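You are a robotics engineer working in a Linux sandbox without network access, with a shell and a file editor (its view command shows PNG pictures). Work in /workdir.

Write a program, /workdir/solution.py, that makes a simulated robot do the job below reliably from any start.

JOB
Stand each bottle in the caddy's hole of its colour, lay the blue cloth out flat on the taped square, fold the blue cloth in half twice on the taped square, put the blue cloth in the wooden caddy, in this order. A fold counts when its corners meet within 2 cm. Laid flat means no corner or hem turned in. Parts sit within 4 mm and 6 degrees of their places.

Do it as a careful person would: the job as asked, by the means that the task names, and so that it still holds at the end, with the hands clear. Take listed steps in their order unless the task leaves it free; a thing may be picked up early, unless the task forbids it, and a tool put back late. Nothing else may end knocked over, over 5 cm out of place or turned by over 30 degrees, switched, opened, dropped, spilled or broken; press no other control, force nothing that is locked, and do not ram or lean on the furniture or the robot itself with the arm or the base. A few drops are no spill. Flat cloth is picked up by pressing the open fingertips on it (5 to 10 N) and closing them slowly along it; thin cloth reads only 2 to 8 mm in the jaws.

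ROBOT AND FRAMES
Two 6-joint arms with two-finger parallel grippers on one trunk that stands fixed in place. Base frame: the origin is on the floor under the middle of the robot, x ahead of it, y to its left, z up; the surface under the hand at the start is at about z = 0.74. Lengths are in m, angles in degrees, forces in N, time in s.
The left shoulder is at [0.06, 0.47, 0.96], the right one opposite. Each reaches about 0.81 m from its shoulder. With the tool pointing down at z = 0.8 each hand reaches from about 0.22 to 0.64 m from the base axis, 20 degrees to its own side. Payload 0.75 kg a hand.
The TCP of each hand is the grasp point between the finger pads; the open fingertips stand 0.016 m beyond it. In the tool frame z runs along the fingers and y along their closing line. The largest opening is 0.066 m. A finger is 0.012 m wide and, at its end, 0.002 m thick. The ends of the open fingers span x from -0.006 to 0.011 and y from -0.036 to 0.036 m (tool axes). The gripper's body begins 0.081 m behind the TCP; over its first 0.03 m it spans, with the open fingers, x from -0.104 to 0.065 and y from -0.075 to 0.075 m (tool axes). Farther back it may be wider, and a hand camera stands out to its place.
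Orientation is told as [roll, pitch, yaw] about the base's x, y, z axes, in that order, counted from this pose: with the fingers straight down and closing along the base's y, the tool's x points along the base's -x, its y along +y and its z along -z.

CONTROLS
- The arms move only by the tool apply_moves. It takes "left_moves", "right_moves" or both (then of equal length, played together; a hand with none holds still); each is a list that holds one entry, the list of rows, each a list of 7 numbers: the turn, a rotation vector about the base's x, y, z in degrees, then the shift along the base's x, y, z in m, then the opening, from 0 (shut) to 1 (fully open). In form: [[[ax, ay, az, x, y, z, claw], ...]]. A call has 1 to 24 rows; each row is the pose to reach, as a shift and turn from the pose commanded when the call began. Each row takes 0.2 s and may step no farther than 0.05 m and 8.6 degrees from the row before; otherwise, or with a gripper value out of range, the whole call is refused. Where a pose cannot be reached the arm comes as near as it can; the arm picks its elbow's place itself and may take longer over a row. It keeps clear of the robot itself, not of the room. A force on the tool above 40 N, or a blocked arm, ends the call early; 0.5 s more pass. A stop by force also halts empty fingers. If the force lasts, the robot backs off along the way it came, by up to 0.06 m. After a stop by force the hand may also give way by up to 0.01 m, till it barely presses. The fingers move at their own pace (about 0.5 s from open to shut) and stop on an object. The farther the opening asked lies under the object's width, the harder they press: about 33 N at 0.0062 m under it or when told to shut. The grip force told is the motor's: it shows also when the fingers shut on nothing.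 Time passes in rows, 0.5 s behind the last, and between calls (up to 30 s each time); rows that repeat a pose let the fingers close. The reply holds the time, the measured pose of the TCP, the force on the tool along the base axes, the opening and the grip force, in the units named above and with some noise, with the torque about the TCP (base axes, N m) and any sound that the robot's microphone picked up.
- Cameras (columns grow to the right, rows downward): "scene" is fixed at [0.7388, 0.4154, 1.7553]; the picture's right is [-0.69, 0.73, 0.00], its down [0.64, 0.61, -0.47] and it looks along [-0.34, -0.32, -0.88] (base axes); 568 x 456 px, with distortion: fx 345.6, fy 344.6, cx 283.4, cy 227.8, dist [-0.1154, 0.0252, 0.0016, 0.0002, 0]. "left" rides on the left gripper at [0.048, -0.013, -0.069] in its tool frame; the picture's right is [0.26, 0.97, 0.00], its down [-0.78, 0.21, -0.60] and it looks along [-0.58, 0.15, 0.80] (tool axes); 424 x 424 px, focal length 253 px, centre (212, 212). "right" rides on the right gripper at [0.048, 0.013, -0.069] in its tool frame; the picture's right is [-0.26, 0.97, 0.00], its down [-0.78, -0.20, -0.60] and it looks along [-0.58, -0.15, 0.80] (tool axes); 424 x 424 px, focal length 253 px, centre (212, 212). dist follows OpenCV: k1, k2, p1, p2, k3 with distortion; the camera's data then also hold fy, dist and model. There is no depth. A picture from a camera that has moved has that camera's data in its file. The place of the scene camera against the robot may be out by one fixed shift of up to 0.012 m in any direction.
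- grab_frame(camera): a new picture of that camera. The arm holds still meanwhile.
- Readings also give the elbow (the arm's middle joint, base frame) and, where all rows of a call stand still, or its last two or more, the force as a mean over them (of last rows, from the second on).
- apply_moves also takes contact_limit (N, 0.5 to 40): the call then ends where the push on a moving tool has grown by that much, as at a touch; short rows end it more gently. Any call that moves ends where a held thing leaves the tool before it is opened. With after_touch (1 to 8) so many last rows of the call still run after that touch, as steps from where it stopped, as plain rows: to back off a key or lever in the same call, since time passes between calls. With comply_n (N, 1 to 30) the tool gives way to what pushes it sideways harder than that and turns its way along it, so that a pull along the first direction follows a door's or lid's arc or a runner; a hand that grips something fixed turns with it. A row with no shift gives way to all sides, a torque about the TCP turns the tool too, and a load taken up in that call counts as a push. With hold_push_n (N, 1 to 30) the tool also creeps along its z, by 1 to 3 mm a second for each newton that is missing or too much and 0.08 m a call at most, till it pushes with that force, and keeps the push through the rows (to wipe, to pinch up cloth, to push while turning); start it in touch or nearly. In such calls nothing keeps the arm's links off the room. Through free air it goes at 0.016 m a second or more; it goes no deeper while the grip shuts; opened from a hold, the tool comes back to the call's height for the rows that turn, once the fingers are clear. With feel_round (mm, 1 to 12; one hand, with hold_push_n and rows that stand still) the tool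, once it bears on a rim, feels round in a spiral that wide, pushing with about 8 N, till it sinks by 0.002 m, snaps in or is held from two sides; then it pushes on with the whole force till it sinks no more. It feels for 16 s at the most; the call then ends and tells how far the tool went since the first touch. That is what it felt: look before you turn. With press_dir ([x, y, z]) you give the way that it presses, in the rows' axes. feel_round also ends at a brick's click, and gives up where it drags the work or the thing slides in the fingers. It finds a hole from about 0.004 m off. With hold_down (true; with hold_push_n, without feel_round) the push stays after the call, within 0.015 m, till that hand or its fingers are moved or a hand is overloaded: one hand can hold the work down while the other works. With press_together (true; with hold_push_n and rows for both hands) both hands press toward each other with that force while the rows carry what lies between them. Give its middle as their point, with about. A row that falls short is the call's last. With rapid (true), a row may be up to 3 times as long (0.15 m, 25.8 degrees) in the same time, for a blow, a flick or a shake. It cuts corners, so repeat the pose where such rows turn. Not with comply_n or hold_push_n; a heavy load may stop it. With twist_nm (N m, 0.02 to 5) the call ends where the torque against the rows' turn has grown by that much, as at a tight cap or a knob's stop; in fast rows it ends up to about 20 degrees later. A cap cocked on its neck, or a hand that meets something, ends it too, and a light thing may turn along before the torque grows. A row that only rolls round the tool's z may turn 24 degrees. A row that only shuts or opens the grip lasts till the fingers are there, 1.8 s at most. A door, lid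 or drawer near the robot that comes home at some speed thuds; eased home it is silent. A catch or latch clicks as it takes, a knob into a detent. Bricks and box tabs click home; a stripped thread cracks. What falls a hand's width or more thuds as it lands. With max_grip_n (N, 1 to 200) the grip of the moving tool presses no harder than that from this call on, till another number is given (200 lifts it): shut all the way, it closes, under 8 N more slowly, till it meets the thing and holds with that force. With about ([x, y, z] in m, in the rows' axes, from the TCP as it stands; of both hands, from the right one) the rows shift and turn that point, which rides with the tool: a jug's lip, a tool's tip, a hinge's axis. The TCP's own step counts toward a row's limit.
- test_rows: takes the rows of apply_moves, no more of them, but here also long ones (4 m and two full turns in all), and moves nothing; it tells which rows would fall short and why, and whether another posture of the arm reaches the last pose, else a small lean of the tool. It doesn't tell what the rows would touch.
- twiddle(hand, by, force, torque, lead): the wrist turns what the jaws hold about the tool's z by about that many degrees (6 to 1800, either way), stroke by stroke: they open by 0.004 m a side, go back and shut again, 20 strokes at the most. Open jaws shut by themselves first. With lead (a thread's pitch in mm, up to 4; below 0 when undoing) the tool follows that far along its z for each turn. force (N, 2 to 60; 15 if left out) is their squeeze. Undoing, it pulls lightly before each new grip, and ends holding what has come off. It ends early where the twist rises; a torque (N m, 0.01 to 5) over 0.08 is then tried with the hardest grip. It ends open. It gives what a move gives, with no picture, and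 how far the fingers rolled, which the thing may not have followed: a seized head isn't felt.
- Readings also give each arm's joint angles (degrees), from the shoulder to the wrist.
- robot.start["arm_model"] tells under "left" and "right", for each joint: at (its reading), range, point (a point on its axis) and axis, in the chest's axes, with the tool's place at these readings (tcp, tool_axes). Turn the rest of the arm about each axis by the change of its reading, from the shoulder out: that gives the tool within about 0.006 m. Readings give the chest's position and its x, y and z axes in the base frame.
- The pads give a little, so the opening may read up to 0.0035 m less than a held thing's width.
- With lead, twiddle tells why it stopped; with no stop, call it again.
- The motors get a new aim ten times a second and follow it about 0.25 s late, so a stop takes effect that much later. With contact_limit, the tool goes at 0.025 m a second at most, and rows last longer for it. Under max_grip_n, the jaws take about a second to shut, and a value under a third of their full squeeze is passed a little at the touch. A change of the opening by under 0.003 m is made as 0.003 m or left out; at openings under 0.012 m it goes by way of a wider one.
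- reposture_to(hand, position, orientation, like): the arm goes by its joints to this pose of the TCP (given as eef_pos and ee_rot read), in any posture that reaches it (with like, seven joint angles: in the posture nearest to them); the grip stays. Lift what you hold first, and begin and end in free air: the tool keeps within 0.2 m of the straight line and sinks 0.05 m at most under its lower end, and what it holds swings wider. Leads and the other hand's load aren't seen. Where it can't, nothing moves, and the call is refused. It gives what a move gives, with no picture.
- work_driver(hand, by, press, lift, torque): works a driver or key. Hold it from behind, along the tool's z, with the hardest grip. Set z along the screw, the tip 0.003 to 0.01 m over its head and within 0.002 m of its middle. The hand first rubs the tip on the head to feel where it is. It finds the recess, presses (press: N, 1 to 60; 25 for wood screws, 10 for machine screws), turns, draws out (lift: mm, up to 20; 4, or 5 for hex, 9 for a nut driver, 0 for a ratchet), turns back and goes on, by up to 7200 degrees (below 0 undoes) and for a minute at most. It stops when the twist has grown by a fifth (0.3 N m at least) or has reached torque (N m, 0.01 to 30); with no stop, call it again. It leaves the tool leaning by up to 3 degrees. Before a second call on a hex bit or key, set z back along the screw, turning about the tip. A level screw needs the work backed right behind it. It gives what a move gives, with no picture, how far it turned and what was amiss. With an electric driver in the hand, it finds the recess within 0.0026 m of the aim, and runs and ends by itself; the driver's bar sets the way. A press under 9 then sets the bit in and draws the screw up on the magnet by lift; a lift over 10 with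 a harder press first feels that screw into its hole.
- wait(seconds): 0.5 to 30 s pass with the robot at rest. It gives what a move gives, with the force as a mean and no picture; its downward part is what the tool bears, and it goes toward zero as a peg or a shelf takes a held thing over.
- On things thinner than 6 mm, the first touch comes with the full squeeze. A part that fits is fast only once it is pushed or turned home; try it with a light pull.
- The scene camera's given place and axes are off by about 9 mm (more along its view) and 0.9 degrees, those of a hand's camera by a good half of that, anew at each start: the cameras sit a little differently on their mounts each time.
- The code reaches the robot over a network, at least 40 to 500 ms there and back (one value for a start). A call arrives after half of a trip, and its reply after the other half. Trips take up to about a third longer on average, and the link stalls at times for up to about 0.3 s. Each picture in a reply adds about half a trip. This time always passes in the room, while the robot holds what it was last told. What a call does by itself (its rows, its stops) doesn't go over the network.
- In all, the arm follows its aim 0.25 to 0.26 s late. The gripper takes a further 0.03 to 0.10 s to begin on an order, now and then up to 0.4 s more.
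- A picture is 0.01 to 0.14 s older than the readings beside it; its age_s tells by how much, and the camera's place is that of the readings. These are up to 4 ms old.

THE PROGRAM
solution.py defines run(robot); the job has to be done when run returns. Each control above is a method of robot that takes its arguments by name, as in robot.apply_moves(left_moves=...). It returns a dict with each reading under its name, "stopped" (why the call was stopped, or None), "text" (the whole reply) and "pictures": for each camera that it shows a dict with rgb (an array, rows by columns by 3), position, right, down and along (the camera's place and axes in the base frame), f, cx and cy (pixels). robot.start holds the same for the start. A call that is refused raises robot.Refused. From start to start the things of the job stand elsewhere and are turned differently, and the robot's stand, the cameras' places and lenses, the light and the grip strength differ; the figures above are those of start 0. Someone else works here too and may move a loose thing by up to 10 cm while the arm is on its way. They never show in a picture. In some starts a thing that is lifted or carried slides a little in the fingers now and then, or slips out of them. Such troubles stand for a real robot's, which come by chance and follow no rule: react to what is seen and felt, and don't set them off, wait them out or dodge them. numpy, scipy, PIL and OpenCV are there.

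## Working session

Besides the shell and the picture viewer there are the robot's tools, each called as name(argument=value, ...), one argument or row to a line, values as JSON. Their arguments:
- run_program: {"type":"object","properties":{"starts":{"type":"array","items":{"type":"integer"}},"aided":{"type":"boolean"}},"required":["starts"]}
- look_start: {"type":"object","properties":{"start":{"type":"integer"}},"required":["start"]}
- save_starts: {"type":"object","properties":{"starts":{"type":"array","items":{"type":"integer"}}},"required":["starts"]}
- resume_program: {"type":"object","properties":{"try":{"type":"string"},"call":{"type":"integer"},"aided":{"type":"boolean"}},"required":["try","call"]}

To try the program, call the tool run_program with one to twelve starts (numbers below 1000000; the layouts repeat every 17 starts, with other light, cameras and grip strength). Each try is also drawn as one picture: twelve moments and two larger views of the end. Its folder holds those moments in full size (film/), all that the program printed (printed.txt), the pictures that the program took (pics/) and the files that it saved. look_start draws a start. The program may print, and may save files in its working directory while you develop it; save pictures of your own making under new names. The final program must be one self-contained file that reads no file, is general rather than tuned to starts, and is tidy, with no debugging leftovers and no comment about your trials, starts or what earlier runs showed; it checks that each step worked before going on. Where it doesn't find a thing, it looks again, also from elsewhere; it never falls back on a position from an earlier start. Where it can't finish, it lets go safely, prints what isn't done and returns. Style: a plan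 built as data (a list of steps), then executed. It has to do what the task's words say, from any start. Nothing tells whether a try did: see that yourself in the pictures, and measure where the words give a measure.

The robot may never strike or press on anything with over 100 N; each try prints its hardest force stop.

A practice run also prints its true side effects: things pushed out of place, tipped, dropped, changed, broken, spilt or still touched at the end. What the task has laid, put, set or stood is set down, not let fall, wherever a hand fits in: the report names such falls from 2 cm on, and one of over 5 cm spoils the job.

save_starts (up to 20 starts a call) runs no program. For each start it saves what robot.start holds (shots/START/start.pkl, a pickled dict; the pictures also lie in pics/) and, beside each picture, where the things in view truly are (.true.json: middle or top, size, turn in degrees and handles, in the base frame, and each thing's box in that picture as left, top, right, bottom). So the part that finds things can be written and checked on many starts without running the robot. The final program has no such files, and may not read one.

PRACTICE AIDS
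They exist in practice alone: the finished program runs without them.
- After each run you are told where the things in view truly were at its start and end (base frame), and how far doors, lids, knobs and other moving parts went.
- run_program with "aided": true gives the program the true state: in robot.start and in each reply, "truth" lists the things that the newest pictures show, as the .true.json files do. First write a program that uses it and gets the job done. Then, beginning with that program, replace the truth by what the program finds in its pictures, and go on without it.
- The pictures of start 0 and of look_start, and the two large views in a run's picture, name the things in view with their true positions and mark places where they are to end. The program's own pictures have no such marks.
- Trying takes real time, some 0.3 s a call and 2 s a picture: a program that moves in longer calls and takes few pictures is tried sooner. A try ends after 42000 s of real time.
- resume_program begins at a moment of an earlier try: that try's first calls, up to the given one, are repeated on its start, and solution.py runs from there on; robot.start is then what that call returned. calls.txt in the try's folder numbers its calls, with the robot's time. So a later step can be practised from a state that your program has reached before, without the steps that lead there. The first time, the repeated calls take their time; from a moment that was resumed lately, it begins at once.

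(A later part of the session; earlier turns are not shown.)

```bash
cd /workdir/dev; sed -n 420,570p m5_cloth.py; cat m6_plan.py e13.py
```

```text
        self.take(*pair)
        carry = self.hang_taut({p.hand: tool(-90 * SIDE[p.hand], max(p.lean, 8)) for p in pair}, 0.277 - 2 * inset)
        depth = np.clip(CLOTH.sum() - dist(*(arm.pose()[0] for arm in self.arms.values())) - 2 * inset, *CLOTH)
        end = depth - CLOTH.mean() / 2 - pair[0].bite - 0.005
        self.move(*self.draw_in(carry, 0.25, 0.0, 0.045, 25), carry.leg([end - 0.008, 0], 0.045, 0, 25, 0.02),
                  carry.leg([end, 0], 0.035, 0, 25, 0.012), free=False)
        self.let_go(HANDS)

    def is_flat(self):
        outline, slack = self.outline(), 0.007 + 0.001 * min(self.near_misses, 3) + self.leniency / 3
        slack += TUNE["loose"] / 4  #dev
        flat = outline.found and outline.is_spread(slack) and outline.gaps.max() < 0.005 + slack and outline.is_on_square()
        if flat:
            self.flat_sides = outline.sides
        return flat

    def flatten(self):
        """Does the next thing toward a cloth that lies flat on the square."""
        outline = self.outline()
        if outline.area < HEAP_AREA or np.abs(outline.centre).max() > SQUARE_HALF.min():
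            return self.fetch()
        self.near_misses += outline.is_spread(0.015)
        hem = (self.spreads < 4 or outline.is_spread(0.015)) and outline.area > 0.42 * CLOTH.prod() and self.best_hem(outline)
        self.spreads = self.spreads + 1 if hem else 0
        if hem:
            return self.spread(*hem)
        held = self.first_hold(outline)
        return self.open_up(held) if held else self.fetch()

    # Folding: the line of the fold is pinched up and lifted, so that the two halves hang together.

    def first_fold_place(self):
        """Where the middle of the halved cloth is to lie: on the square, and within the right arm's reach."""
        place, arm = np.array([-0.055, -0.022]), self.arms["right"]
        beyond = arm.overreach(at(place + 0.044 * along(FOLD_HEADING)), tool(FOLD_HEADING, -8)) + 0.004
        return place - np.clip(beyond, 0.0, 0.03) * along(arm.facing(place))

    def fold_once(self):
        say("FOLD 1", "Q")  #dev
        outline, ridge = self.outline(), RIDGES[self.misses % len(RIDGES)]
        near_right, far_right, far_left, near_left = outline.box
        left, right = (near_left + far_left) / 2, (near_right + far_right) / 2
        across = unit(left - right)
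        pair = (RidgePinch(self.arms["left"], left, across, ridge, heading(-across), 16, 1),
                RidgePinch(self.arms["right"], right, -across, ridge, heading(across), 16, 1))
        self.approach(*pair)
        self.take(*pair)
        self.spreads = self.near_misses = 0
        carry, length = Carry(self.arms.values(), heading(across) - 90, 0.004), (outline.sides[0] - ridge[1]) / 2
        on = np.array([TABLE_EDGE + length, -0.025])
        end = self.first_fold_place() + (outline.sides[0] / 4 - ridge[1] / 2 + 0.004) * along(FOLD_HEADING)
        self.move(*carry.hoist(0.14, np.array([TABLE_EDGE - 0.033, on[1]]), 0, 25))
        self.move(*self.draw_in(carry, length, on[1], 0.02, 25),
                  *(carry.leg(on + s * (end - on), 0.02, s * FOLD_HEADING, 25, 0.018) for s in (0.3, 0.6, 0.94)),
                  carry.leg(end, 0.008, FOLD_HEADING, 25, 0.008), free=False)
        self.let_go(HANDS)

    def is_folded(self, outline, parts, slack):
        """Whether the outline is that of the flat cloth divided into parts; layers that do not meet make it larger."""
        if not outline.found:
            return False
        slack += self.leniency
        slack += TUNE["loose"]  #dev
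        excess = np.sort(outline.sides) - np.sort(self.flat_sides / parts)
        say("   excess", parts, np.round(excess * 1000, 1), "fill", round(outline.area / outline.sides.prod(), 3), "gaps", np.round(outline.gaps * 1000))  #dev
        return excess.sum() < slack and np.abs(excess).max() < slack + 0.004 and outline.area > 0.85 * outline.sides.prod()

    def is_halved(self):
        outline = self.outline()
        return self.is_folded(outline, [2, 1], 0.009) and (np.abs(outline.centre) < SQUARE_HALF - 0.06).all()

    def fold_twice(self):
        """The left hand pinches the two hems, the right hand the first fold; they lean apart so as not to touch."""
        outline, ridge = self.outline(), RIDGES[self.misses % len(RIDGES)]
        middles = (outline.box + np.roll(outline.box, 1, 0)) / 2
        ends = middles[::2] if dist(*middles[::2]) < dist(*middles[1::2]) else middles[1::2]
        hems, fold = sorted(ends, key=lambda end: end @ [1, -1])
        way = unit(fold - hems)
        # The half that ends on top is drawn out a little in laying it down.
        shift = 0.004 * along(heading(way) - 90)
        trial = {k: self.chance.choice(TUNE[k]) for k in ("shift", "lean", "force", "ridge")}  #dev
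        shift, ridge = shift * trial["shift"], RIDGES[(self.misses + trial["ridge"]) % len(RIDGES)]  #dev
        for lean in (-8, -2, 4, 10):
            lean = max(lean, trial["lean"])  #dev
            pair = (RidgePinch(self.arms["left"], hems + shift, -way, ridge, heading(way), 30 + lean, 2),
                    RidgePinch(self.arms["right"], fold + shift, way, ridge, heading(way), lean, 2))
            if pair[1].arm.reaches(at(pair[1].place), pair[1].R):
                break
        # Two layers in the fingers read about twice as thick as one.
        pair[0].least = (0.0039, 0.0039, 0.0033, 0.0033, 0.0004)[min(self.misses, 4)]
        pair[0].least = (0.0033, 0.0033, 0.0004)[min(self.misses, 2)] if TUNE["loose"] else pair[0].least  #dev
        pair[0].force = pair[1].force = trial["force"]  #dev
        say("FOLD 2", np.round(hems, 3), np.round(fold, 3), round(heading(way)), "lean", lean, "ridge", ridge, "shift", trial["shift"], "force", trial["force"])  #dev
        self.approach(*pair)
        self.take(*pair)
        length, carry = (outline.sides.max() - ridge[1]) / 2, Carry(self.arms.values(), heading(-way) - 90, 0.004)
        self.move(*carry.hoist(length + 0.03, np.array([TABLE_EDGE - 0.033, 0.0]), 0, 25))
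        self.move(*self.draw_in(carry, length, 0.0, 0.022, 25), carry.leg([-0.006, 0], 0.022, 0, 25, 0.018),
                  carry.leg([0, 0], 0.011, 0, 25, 0.008), free=False)
        self.let_go(HANDS)

    def is_quartered(self):
        return self.is_folded(self.outline(), [2, 2], 0.007)

    # Putting it away.

    def stow(self):
        """Takes the folded cloth by its last fold and draws it over the caddy's rim into the tray."""
        say("STOW")  #dev
        near_right, far_right, far_left, near_left = self.outline().box
        edge, outward = (far_left + far_right) / 2, unit(far_right - near_right)
        TUNE["pics"] and close_up(self, near_left, "corner")  #dev
        self.move(leg(left=resting("left")))
        self.bottles.find_caddy_again()
        caddy = self.bottles.caddy
        pinch = easiest(self.pinches("right", edge, outward, 0.034, [-1], layers=4, margin=0.01))
        pinch.sweep = 1.0
        self.approach(pinch)
        self.take(pinch)
        length, way = dist(far_right, near_right) - pinch.bite, caddy.yaw - 90
        carry = Carry([pinch.arm], heading(outward))

        def station(advance, height, tilt, step=0.016):
            return carry.leg(caddy.tray + advance * along(way), height, way, tilt, step)

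        # The bend that takes the cloth, trailing on the table, to the front of the tray.
        ends = np.array([carry.middle, carry.middle + 0.07 * outward, caddy.tray - 0.33 * along(way), caddy.tray - 0.2 * along(way)])
        bend = [carry.leg(np.array([(1 - s) ** 3, 3 * s * (1 - s) ** 2, 3 * s * s * (1 - s), s ** 3]) @ ends, 0.028,
                          carry.way + (way - carry.way) * s ** 1.5, min(25, 80 * s), 0.016) for s in np.linspace(0.1, 1, 10)]
        self.move(*bend, station(-0.15, RIM + 0.033, 25))
        TUNE["pics"] and (self.rig.look("right", "hangr"), say("   hang", cloth_mm(), spread_of()))  #dev
        self.check_holds(["right"])
        self.move(station(-0.09, RIM + 0.033, 25), station(-0.03, 0.042, 25), station(length / 2 - 0.016, 0.03, 25),
                  station(length / 2 - 0.008, CADDY_FLOOR + 0.01, 25, 0.008), free=False)
        self.let_go(["right"])

    def is_stowed(self):
        """Whether the cloth lies in the tray, and is still folded as it was."""
        if self.seen_at == self.rig.moves and self.outline().area > HEAP_AREA and self.outline().is_on_square():
            return False
        caddy = self.bottles.caddy
        views = [self.bottles.look_from(caddy.tray - 0.06 * along(yaw), 0.26, yaw) for yaw in (caddy.yaw - 90, caddy.yaw + 90)]
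        outline = Outline(views, caddy.tray, 0.2, CADDY_FLOOR + LAYER)
        SPY.log[-1]["tag"], SPY.log[-2]["tag"] = "end", "end2"; say("END", cloth_mm(), spread_of(), outline.found and (np.round(outline.sides, 3), np.round(outline.gaps, 3)))  #dev
        TUNE["pics"] and outline.found and close_up(self, outline.box[2], "corner2")  #dev
        return self.is_folded(outline, [2, 2], 0.012) and caddy.in_tray(outline.points, 0.004).all()
# ---------------------------------------------------------------- the plan

TIME_LIMIT = 3800.0


class Step(NamedTuple):
    """One part of the job. act is repeated till is_done sees its result; set_free tidies up after a mishap."""

    name: str
    is_done: Callable
    act: Callable
    set_free: Callable
    tries: int
    # Whether the step can only begin on what the one before it has left.
    builds_on_last: bool = False


def make_plan(rig):
    bottles = Bottles(rig)
    cloth = Cloth(rig, bottles)
    return [
        Step("find the taped square", rig.has_bearings, rig.get_bearings, rig.rest, 3),
        Step("stand each bottle in its hole", bottles.all_stand, bottles.stand_next, bottles.set_free, 20),
        Step("lay the cloth flat on the square", cloth.is_flat, cloth.flatten, cloth.set_free, 60),
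        Step("fold the cloth in half", cloth.is_halved, cloth.fold_once, cloth.set_free, 18, True),
        Step("fold the cloth in half again", cloth.is_quartered, cloth.fold_twice, cloth.set_free, 30, True),
        Step("put the cloth in the caddy", cloth.is_stowed, cloth.stow, cloth.set_free, 12, True),
        Step("take the hands clear", rig.is_resting, rig.rest, rig.rest, 2),
    ]


def execute(plan, mishaps, in_time):
    """Works through the plan, going back where an earlier result is lost; gives the steps left undone."""
    index, tries = 0, [0] * len(plan)
    while index < len(plan):
        step = plan[index]
        try:
            if step.is_done():
                say("DONE", step.name); SPY.save()  #dev
                index += 1
                continue
            if step.builds_on_last and not plan[index - 1].is_done():
                index -= 1
                continue
            if tries[index] >= step.tries or not in_time():
                break
            step.act()
        except mishaps as mishap:
            print(f"{step.name}: {mishap}")
            say("MISHAP", step.name, mishap)  #dev
            for _ in range(3):
                with suppress(*mishaps):
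                    step.set_free()
                    break
        tries[index] += 1
        if tries[index] > step.tries:
            break
    return plan[index:]


def run(robot):
    rig, mishaps = Rig(robot), (Trouble, robot.Refused)
    undone = execute(make_plan(rig), mishaps, lambda: rig.time < TIME_LIMIT)
    if undone:
        with suppress(*mishaps):
            rig.rest()
    print("Not done: " + "; ".join(step.name for step in undone) if undone else "All steps are done.")
@harness
def run(robot):
    t0 = time.time()
    TUNE.update(pics=True, loose=0.012, hem_forces=[7.0, 11.0], shift=[0.0, 1.0, 1.0, 2.0], lean=[-8, -8, -2], force=[13.0, 16.0, 19.0], ridge=[0, 0, 1, 2, 3])
    rig, mishaps = Rig(robot), (Trouble, robot.Refused)
    plan, in_time = make_plan(rig), lambda: time.time() - t0 < 9000
    undone = execute(plan, mishaps, in_time)
    while not undone and in_time() and not os.environ.get("V"):
        say("AGAIN")
        undone = execute(plan[2:], mishaps, in_time)
    rig.rest()
```

```bash
cd /workdir/dev; cat m3_see_cloth.py devlog.py; sed -n 345,430p m1_core.py; cat build.py
```

```text
# ---------------------------------------------------------------- seeing the cloth

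CLOTH = np.array([0.256, 0.274])
HEAP_AREA, STRIDE = 0.006, 0.002


def blueness(view):
    """Per pixel: about 1 on the blue cloth, 0 or less on the table and the other things."""
    red, green, blue = np.moveaxis(view.log - view.grey, -1, 0)
    return np.minimum(blue - red, 2.6 * (blue - green))


def side_of(points):
    """The line through a stretch of outline, its direction from first to last, and how much it wavers."""
    line = fit_line(points)
    way = np.array([line[1], -line[0]])
    return line, way * np.sign(way @ (points[-1] - points[0]) + 1e-12), float(np.std(points @ line[:2]))


class Vertex:
    """A pointed place of an outline, with the ways along its two sides."""

    def __init__(self, points, index):
        self.index = index
        sides = [side_of(points[(index + sign * np.arange(3, 18)) % len(points)]) for sign in (-1, 1)]
        self.ways = np.array([side[1] for side in sides])
        self.angle = (heading(self.ways[0]) - heading(self.ways[1])) % 360
        self.outward = -along(heading(self.ways[1]) + self.angle / 2)
        self.apex = crossing(sides[0][0], sides[1][0])
        self.blunt = float(np.linalg.norm(points - self.apex, axis=1).min())
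        self.waver = sides[0][2] + sides[1][2]
        self.place = self.apex if self.blunt < 0.005 else points[index]

    @property
    def unlike_corner(self):
        """Below about 2 for a corner of the cloth that lies free."""
        return abs(self.angle - 88) / 15 + max(0.0, self.blunt - 0.0015) / 0.0015 + self.waver / 0.0012


class Outline:
    """The cloth's outline on the table, anticlockwise, as far as all the views agree on it."""

    def __init__(self, views, centre=(0.0, 0.0), reach=0.32, height=0.002):
        cell = reach / 250
        run = np.arange(-250, 251) * cell
        places = at(np.asarray(centre)[:2] + np.stack(np.meshgrid(run, run), -1), height)
        blue = np.full(places.shape[:2], np.inf)
        for view in views:
            shade, clear = np.moveaxis(view.sample(np.dstack([blueness(view), view.clear]), places), -1, 0)
            blue = np.where(clear > 0.99, np.minimum(blue, shade), blue)
        unseen = np.isinf(blue)
        unseen[[0, -1]] = unseen[:, [0, -1]] = True
        mask = cv2.morphologyEx((~unseen & (blue > 0.27)).astype(np.uint8), cv2.MORPH_CLOSE, np.ones((3, 3), np.uint8))
        contours = cv2.findContours(mask, cv2.RETR_EXTERNAL, cv2.CHAIN_APPROX_NONE)[0]
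        contour = max(contours, key=cv2.contourArea, default=None)
        self.area = 0.0 if contour is None else cv2.contourArea(contour) * cell ** 2
        self.found, self.vertices = self.area > 0.0008, []
        if not self.found:
            return
        moments = cv2.moments(contour)
        self.centre = places[0, 0, :2] + cell * np.array([moments["m10"], moments["m01"]]) / moments["m00"]
        ring = gaussian_filter1d(contour[::-1, 0].astype(float), 0.0012 / cell, axis=0, mode="wrap")
        lengths = np.r_[0, np.cumsum(np.linalg.norm(np.diff(ring, axis=0), axis=1))] * cell
        ring = np.stack([np.interp(np.arange(0, lengths[-1], STRIDE), lengths, column) for column in ring.T], -1)
        self.points = places[0, 0, :2] + cell * ring
        self.true_edge = read_pixels(cv2.dilate(unseen.astype(np.float32), np.ones((5, 5), np.uint8)), ring) < 0.01
        back, on = np.roll(self.points, 10, 0) - self.points, np.roll(self.points, -10, 0) - self.points
        angles = np.degrees(np.arctan2(back[:, 1], back[:, 0]) - np.arctan2(on[:, 1], on[:, 0])) % 360
        pointed = (angles < 145) & (angles == minimum_filter1d(angles, 19, mode="wrap"))
        pointed &= minimum_filter1d(self.true_edge, 21, mode="wrap")
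        self.vertices = [Vertex(self.points, index) for index in np.flatnonzero(pointed)]

    def depth(self, place):
        """How far a place lies inside the outline; below zero outside it."""
        return cv2.pointPolygonTest(self.points.astype(np.float32) * 1000, tuple(1000 * float(x) for x in place[:2]), True) / 1000

    def hems(self):
        """(doubt, corner, corner) for the pairs of vertices that may be the two ends of one hem, anticlockwise."""
        found = []
        for first, second in permutations(self.vertices, 2):
            chord, length = second.place - first.place, dist(second.place, first.place)
            aims = abs(wrap(heading(first.ways[1]) - heading(chord))) + abs(wrap(heading(second.ways[0]) - heading(-chord)))
            stretch = np.roll(self.points, -first.index, 0)[:(second.index - first.index) % len(self.points) + 1]
            bulge = np.abs((stretch - first.place) @ along(heading(chord) - 90)).max()
            misfit = max(0.0, CLOTH[0] - length) / 0.02 + max(0.0, length - CLOTH[1]) / 0.005
            flaws = sorted(min(vertex.unlike_corner, 5.0) for vertex in (first, second))
            doubt = aims / 18 + min(bulge, 0.04) / 0.025 + misfit + flaws[0] / 1.5 + flaws[1] / 4
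            if doubt < 7.5:
                found.append((doubt, first, second))
        return found

    @cached_property
    def box(self):
        """The near right, far right, far left and near left corner of the smallest rectangle around the outline."""
        corners = cv2.boxPoints(cv2.minAreaRect(self.points.astype(np.float32) * 1000)).astype(float) / 1000
        return np.array(sorted(corners, key=lambda corner: (heading(corner - corners.mean(0)) + 180) % 360))

    @property
    def sides(self):
        """The box's length away from the robot, and across."""
        return np.linalg.norm(self.box[[1, 3]] - self.box[0], axis=1)

    @property
    def skew(self):
        return heading(self.box[1] - self.box[0])

    @property
    def gaps(self):
        """How far the box's corners lie off the cloth."""
        return np.array([-self.depth(corner) for corner in self.box])

    def corners(self):
        """The vertices at the box's four corners."""
        if len(self.vertices) < 4:
            raise Trouble("the cloth shows no four corners")
        return [min(self.vertices, key=lambda vertex: dist(vertex.place, corner)) for corner in self.box]

    def is_spread(self, slack):
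        """Whether the outline is as long and as wide as the whole cloth, and fills its box."""
        return (np.sort(self.sides) > CLOTH - slack).all() and self.area > (0.965 - 4 * slack) * self.sides.prod()

    def is_on_square(self):
        return (np.abs(self.points).max(0) < SQUARE_HALF + 0.005).all() and abs(self.skew) < 12
# ---------------------------------------------------------------- development harness (not in the final program)
import os, pickle, re, time, traceback
np.set_printoptions(suppress=True, linewidth=200, precision=4)
START = int((re.findall(r"start(\d+)", os.getcwd()) or [0])[-1])
OUT = open("out.txt", "w") if "runs" in os.getcwd() else None
SPY = None
TUNE = dict(pics=False, loose=0.0, hem_forces=[7.0], shift=[1.0], lean=[-8], force=[15.0], ridge=[0])

def close_up(cloth, corner, tag):
    hand, yaw = ("left", -45) if tag == "corner" else ("right", -100)
    cloth.rig.move(leg(**{hand: to(at(corner + 0.012 * along(yaw), 0.09), tool(yaw), 1.0)}), leg(**{hand: to()}))
    cloth.rig.look(hand, tag)

def say(*a):
    print(f"[{SPY.n} t={SPY.t}]" if SPY else "", *a, file=OUT, flush=True)

class Spy:
    def __init__(self, robot):
        global SPY
        SPY = self
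        self.robot, self.start, self.Refused = robot, robot.start, robot.Refused
        self.n, self.t, self.truth, self.log, self.calls, self.tag = 0, 0, robot.start.get("truth"), [], [], ""
        self.last, self.origin, self.known, self.rig = robot.start, np.array([0.432, 0, 0]), {}, None
        self.note(robot.start)
    def note(self, r):
        if "left_eef_pos" in r: self.last, self.t = r, r["t"]
        for x in r.get("truth") or []:
            self.known[x["name"] + (" top" if "top" in x else "")] = x
            if x["name"] == "taped square": self.origin = np.array([*x["top"][:2], 0])
    def __getattr__(self, name):
        def call(**k):
            r = getattr(self.robot, name)(**k)
            self.n += 1
            self.note(r)
            self.calls.append((name, k, {a: b for a, b in r.items() if a != "pictures"}))
            if r.get("stopped"): say("STOPPED", r["stopped"])
            extra = [l for l in r.get("text", "").split("\n") if name != "grab_frame" and l and not l.startswith(("t:", "left_", "right_", "chest", "left joints", "right joints"))]
            if extra: say("   ", extra)
            return r
        return call
    def cloth(self):
        c = self.known.get("blue cloth")
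        return None if c is None else np.array(c["own_corners"]) - self.origin
    def save(self):
        pickle.dump(self.log, open("log.pkl", "wb"))
        pickle.dump(dict(start=self.start, calls=self.calls), open("calls.pkl", "wb"))

_look = Rig.look
def logged_look(self, camera, tag=""):
    view = _look(self, camera)
    if SPY:
        SPY.rig = self
        state = {k: v for k, v in view.__dict__.items() if k in ("p", "R", "focal", "centre", "lens", "tool")}
        SPY.log.append(dict(n=SPY.n, t=SPY.t, cam=camera, tag=tag or SPY.tag, jpg=cv2.imencode(".jpg", view.rgb, [cv2.IMWRITE_JPEG_QUALITY, 96, cv2.IMWRITE_JPEG_SAMPLING_FACTOR, cv2.IMWRITE_JPEG_SAMPLING_FACTOR_444])[1], view=state, clear=np.packbits(view.clear > 0.5),
                            truth=dict(SPY.known), origin=SPY.origin, hands={h: (*a.pose(), a.opening) for h, a in self.arms.items()},
                            cal=(self.calibration.errors, self.calibration.evidence, self.calibration.information.astype(np.float64), self.calibration.rough_stand)))
    return view
Rig.look = logged_look

def show(rig, tag, *hands):
    for h in hands or HANDS:
        a = rig.arms[h]; p, R = a.pose()
        say(tag, h, "p", p, "miss mm", np.round((p - a.aim[0]) * 1000, 1), "deg", round(turn_between(R, a.aim[1]), 1), "F", a.force, "op", a.opening)

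def truth_of(colour, place):
    x = SPY.known.get(colour + " squeeze bottle")
    return None if x is None or place is None else (np.round((place - (np.array(x["centre"]) - SPY.origin)[:2]) * 1000, 1).tolist(), round(x["centre"][2] - 0.794, 4), x["tilt"])

def report_bottles(b):
    c = SPY.known.get("wooden caddy")
    say("BOTTLES caddy", np.round(b.caddy.middle, 4), round(b.caddy.yaw, 1), "".join(k[0] for k in b.caddy.colours), "true", c and np.array(c["centre"]) - SPY.origin - [0.0825, 0, 0], "stood", {k: truth_of(k, b.caddy.hole(k)) for k in b.stood}, "loose", {k: truth_of(k, p) for k, p in b.loose.items()})

def cloth_mm():
    C = SPY.cloth()
    return None if C is None else np.round((C - at([0, 0])) * 1000).astype(int).tolist()

def report_cloth(o):
    SPY.log[-1]["tag"], SPY.log[-2]["tag"] = "surveyr", "surveyl"
    say("SURVEY open", SPY.known.get("blue cloth", {}).get("lies_open"), cloth_mm(), "area", round(o.area / 0.265 ** 2, 2), o.found and [np.round(np.array(x) * k).astype(int).tolist() for x, k in zip((o.sides, o.skew, o.gaps), (1000, 1, 1000))])

def report_hold(pinch):
    C = SPY.cloth()
    say("   hold", pinch.hand, "op", round(pinch.arm.opening * 1000, 1), "grip", pinch.arm.grip, "corners at", None if C is None else np.round(np.linalg.norm(C - pinch.arm.pose()[0], axis=1) * 1000).astype(int).tolist())

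def harness(body):
    def run(robot):
        spy = Spy(robot)
        t = time.time()
        try:
            body(spy)
        except Exception:
            say(traceback.format_exc()); print("EXCEPTION")
        finally:
            say("real seconds", round(time.time() - t)); spy.save()
    return run

def resumed(robot, folder, call):
    """A rig and its parts as they were at that call of an earlier try."""
    old = pickle.load(open(f"/workdir/runs/{folder}/calls.pkl", "rb"))
    log = [e for e in pickle.load(open(f"/workdir/runs/{folder}/log.pkl", "rb")) if e["n"] <= call]
    robot.start = old["start"]
    robot.known, robot.origin = dict(log[-1]["truth"]), log[-1]["origin"]
    rig = Rig(robot)
    cache = f"/workdir/tmp/cal_{folder}.pkl"
    cal = log[-1].get("cal") or (pickle.load(open(cache, "rb")) if os.path.exists(cache) else None)
    c = rig.calibration
    rig.square_found = True
    if cal:
        c.errors, c.evidence, c.information, c.rough_stand = cal
    else:
        c.rough_stand = np.r_[-robot.origin[:2], 0]
        for hand, arm in rig.arms.items():
            rig.calibrate_mount(arm, View(old["start"]["pictures"][hand]))
    reply = robot.wait(seconds=0.5)
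    for arm in rig.arms.values():
        arm.read(reply); arm.resume(); arm.claw = min(1.0, arm.opening / JAW)
        if cal: arm.mount_known, arm.calibrations = True, 3
    if not cal:
        rig.get_bearings()
        pickle.dump((c.errors, c.evidence, c.information, c.rough_stand), open(cache, "wb"))
    bottles = Bottles(rig)
    bottles.caddy = Caddy((np.array(robot.known["wooden caddy"]["centre"]) - robot.origin)[:2] - [0.0825, 0], 0.0, ["black", "teal", "violet", "white"])
    bottles.stood = set(COLOURS)
    return rig, bottles, Cloth(rig, bottles)

def spread_of(C=None):
    C = SPY.cloth() if C is None else C
    D = cdist(C, C) * 1000
    return np.round(D[np.triu_indices(4, 1)]).astype(int).tolist()
        evidence, information = self.evidence, self.information
        for _ in range(3):
            errors, base = self.errors, misfit()
            slopes = []
            for step in np.eye(33) * 1e-5:
                self.errors = errors + step
                slopes.append((misfit() - base) / 1e-5)
            slopes = np.array(slopes)
            self.information = information + slopes @ weight @ slopes.T
            self.evidence = evidence + slopes @ weight @ (errors @ slopes - base)
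            self.errors = np.linalg.solve(self.information, self.evidence)


class Arm:
    """One arm: its kinematics and what it was last told."""

    def __init__(self, name, start, calibration):
        self.name, self.side, self.calibration = name, SIDE[name], calibration
        self.share = slice(0, 15) if name == "left" else slice(15, 30)
        model = start["arm_model"][name]
        origin, axes = np.array(start["chest position"]), np.array(start["chest axes"])
        self.zero = np.array(model["at"])[JOINTS]
        self.limits = np.array(model["range"], float)[JOINTS].T
        self.limits[0, 2] = LEAST_BEND
        self.pivots = origin + np.array(model["point"])[JOINTS] @ axes
        self.axes = unit(np.array(model["axis"])[JOINTS] @ axes)
        self.home = (origin + np.array(model["tcp"]) @ axes,
                     Rotation.from_matrix((np.array(model["tool_axes"]) @ axes).T).as_matrix())
        self.wrist = -TIP - UP * ((self.home[0] - self.pivots[4]) @ self.home[1][:, 2])
        self.mount_known, self.calibrations = False, 0
        self.q = self.zero.copy()
        self.read(start)
        view = View(start["pictures"][name])
        p, R = self.forward(self.q)[:2]
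        self.mount = ((view.p - p) @ R, R.T @ view.R)
        self.claw = min(1.0, self.opening / JAW)
        self.resume()

    @property
    def errors(self):
        return self.calibration.errors[self.share]

    @property
    def shoulder(self):
        origin, axes = self.calibration.stand()
        return origin + axes @ (self.pivots[1] + self.errors[6:9])

    def forward(self, q):
        """The TCP's place, axes and Jacobian as the motors tell them."""
        turns = exp_rot(self.axes * np.radians(q - self.zero)[:, None])
        R, shift, pivots, axes = np.eye(3), np.zeros(3), [], []
        for turn, pivot, axis in zip(turns, self.pivots, self.axes):
            pivots.append(R @ pivot + shift)
            axes.append(R @ axis)
            R = R @ turn
            shift = pivots[-1] - R @ pivot
        p = R @ self.home[0] + shift
        return p, R @ self.home[1], np.vstack([np.cross(axes, p - np.array(pivots)).T, np.array(axes).T])

    def inverse(self, p, R, q):
        """Joint angles near q for that TCP pose, and by how much they miss it."""
        weight = np.array([1, 1, 1, 0.2, 0.2, 0.2])
        for _ in range(40):
            p_now, R_now, jacobian = self.forward(q)
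            miss = np.r_[p - p_now, log_rot(R @ R_now.T)] * weight
            if np.linalg.norm(miss) < 1e-4:
                break
            jacobian = jacobian * weight[:, None]
            step = np.degrees(np.linalg.solve(jacobian.T @ jacobian + 2e-5 * np.eye(6), jacobian.T @ miss))
            q = np.clip(q + step * min(1.0, 15 / np.abs(step).max()), *self.limits)
        return q, float(np.linalg.norm(miss))

    def true_tcp(self, q):
        p, R = self.forward(q + np.degrees(self.errors[:6]))[:2]
        origin, axes = self.calibration.stand()
        return origin + axes @ (p + self.errors[6:9]), axes @ R

    def pose(self, q=None):
        """Where the fingertips truly are."""
        p, R = self.true_tcp(self.q if q is None else q)
        return p + R @ TIP, R

    def solve(self, p, R, q=None):
        """The motor readings (near q) that bring the fingertips to that pose, and by how much they miss it."""
        facing, offsets = self.facing(p), np.degrees(self.errors[:6])
        usual = np.array([-self.side * facing, 30, 75, 0, 70, self.side * wrap(swing_and_yaw(R)[1] - facing)])
import sys,glob,os,shutil
os.chdir('/workdir/dev')
parts=sorted(glob.glob('m[0-9]_*.py'))
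if sys.argv[1:] and sys.argv[1]!='final': parts+=['devlog.py']+sys.argv[1:]
src='\n\n'.join(open(p).read().rstrip('\n')+'\n' for p in parts)
if sys.argv[1:]==['final']: src=''.join(l for l in src.splitlines(True) if not l.rstrip().endswith('#dev'))
compile(src,'solution.py','exec')
open('../solution.py','w').write(src); print(parts,len(src.split('\n')),'lines')
```

```bash
cd /workdir/runs; grep -h "out of reach\|falls short\|fell short" 033_*/out.txt 032_*/out.txt 2>/dev/null | cut -c1-420 | head -12
```

```text
[416 t=717.1]     ["right hand out of reach, approached as far as the arm can: row 1 (row 1: the arm would meet the robot's body; short by 0.008 m and 1.0 degrees)"]
[310 t=535.5]     ['left hand out of reach, approached as far as the arm can: row 3 (row 3: the arm would meet the other arm; short by 0.004 m and 0.0 degrees)']
[311 t=536.5]     ['right hand out of reach, approached as far as the arm can: row 1 (row 1: the arm would meet the other arm; short by 0.007 m and 0.0 degrees)']
[312 t=537.5]     ['right hand out of reach, approached as far as the arm can: row 1 (row 1: the arm would meet the other arm; short by 0.006 m and 0.0 degrees)']
[313 t=538.5]     ['left hand out of reach, approached as far as the arm can: row 1 (row 1: the arm would meet the other arm; short by 0.011 m and 1.0 degrees)', 'right hand out of reach, approached as far as the arm can: row 1 (row 1: the arm would meet the other arm; short by 0.006 m and 0.0 degrees)']
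[314 t=539.4]     ['left hand out of reach, approached as far as the arm can: row 1 (row 1: the arm would meet the other arm; short by 0.009 m and 1.0 degrees)', 'right hand out of reach, approached as far as the arm can: row 1 (row 1: the arm would meet the other arm; short by 0.009 m and 0.0 degrees)']
[319 t=549.1]     ['left hand out of reach, approached as far as the arm can: row 1 (row 1: the arm would meet the other arm; short by 0.012 m and 0.0 degrees)']
[322 t=552.9]     ['right hand out of reach, approached as far as the arm can: row 11 (row 11: the arm would meet the other arm; short by 0.011 m and 4.0 degrees)']
[323 t=553.9]     ['right hand out of reach, approached as far as the arm can: row 1 (row 1: the arm would meet the other arm; short by 0.009 m and 3.0 degrees)']
[432 t=750.4]     ['left hand out of reach, approached as far as the arm can: row 16 (row 16: the arm would meet the other arm; short by 0.01 m and 6.0 degrees)']
[564 t=904.4]     ['left hand out of reach, approached as far as the arm can: row 16 (row 16: the arm would meet the other arm; short by 0.006 m and 3.0 degrees)', 'right hand out of reach, approached as far as the arm can: row 16 (row 16: the arm would meet the other arm; short by 0.009 m and 3.0 degrees)', 'the right wrist leant on something, up to 13 N']
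[565 t=905.3]     ['right hand out of reach, approached as far as the arm can: row 1 (row 1: the arm would meet the other arm; short by 0.037 m and 8.0 degrees)', 'the right wrist leant on something, up to 22 N']
```

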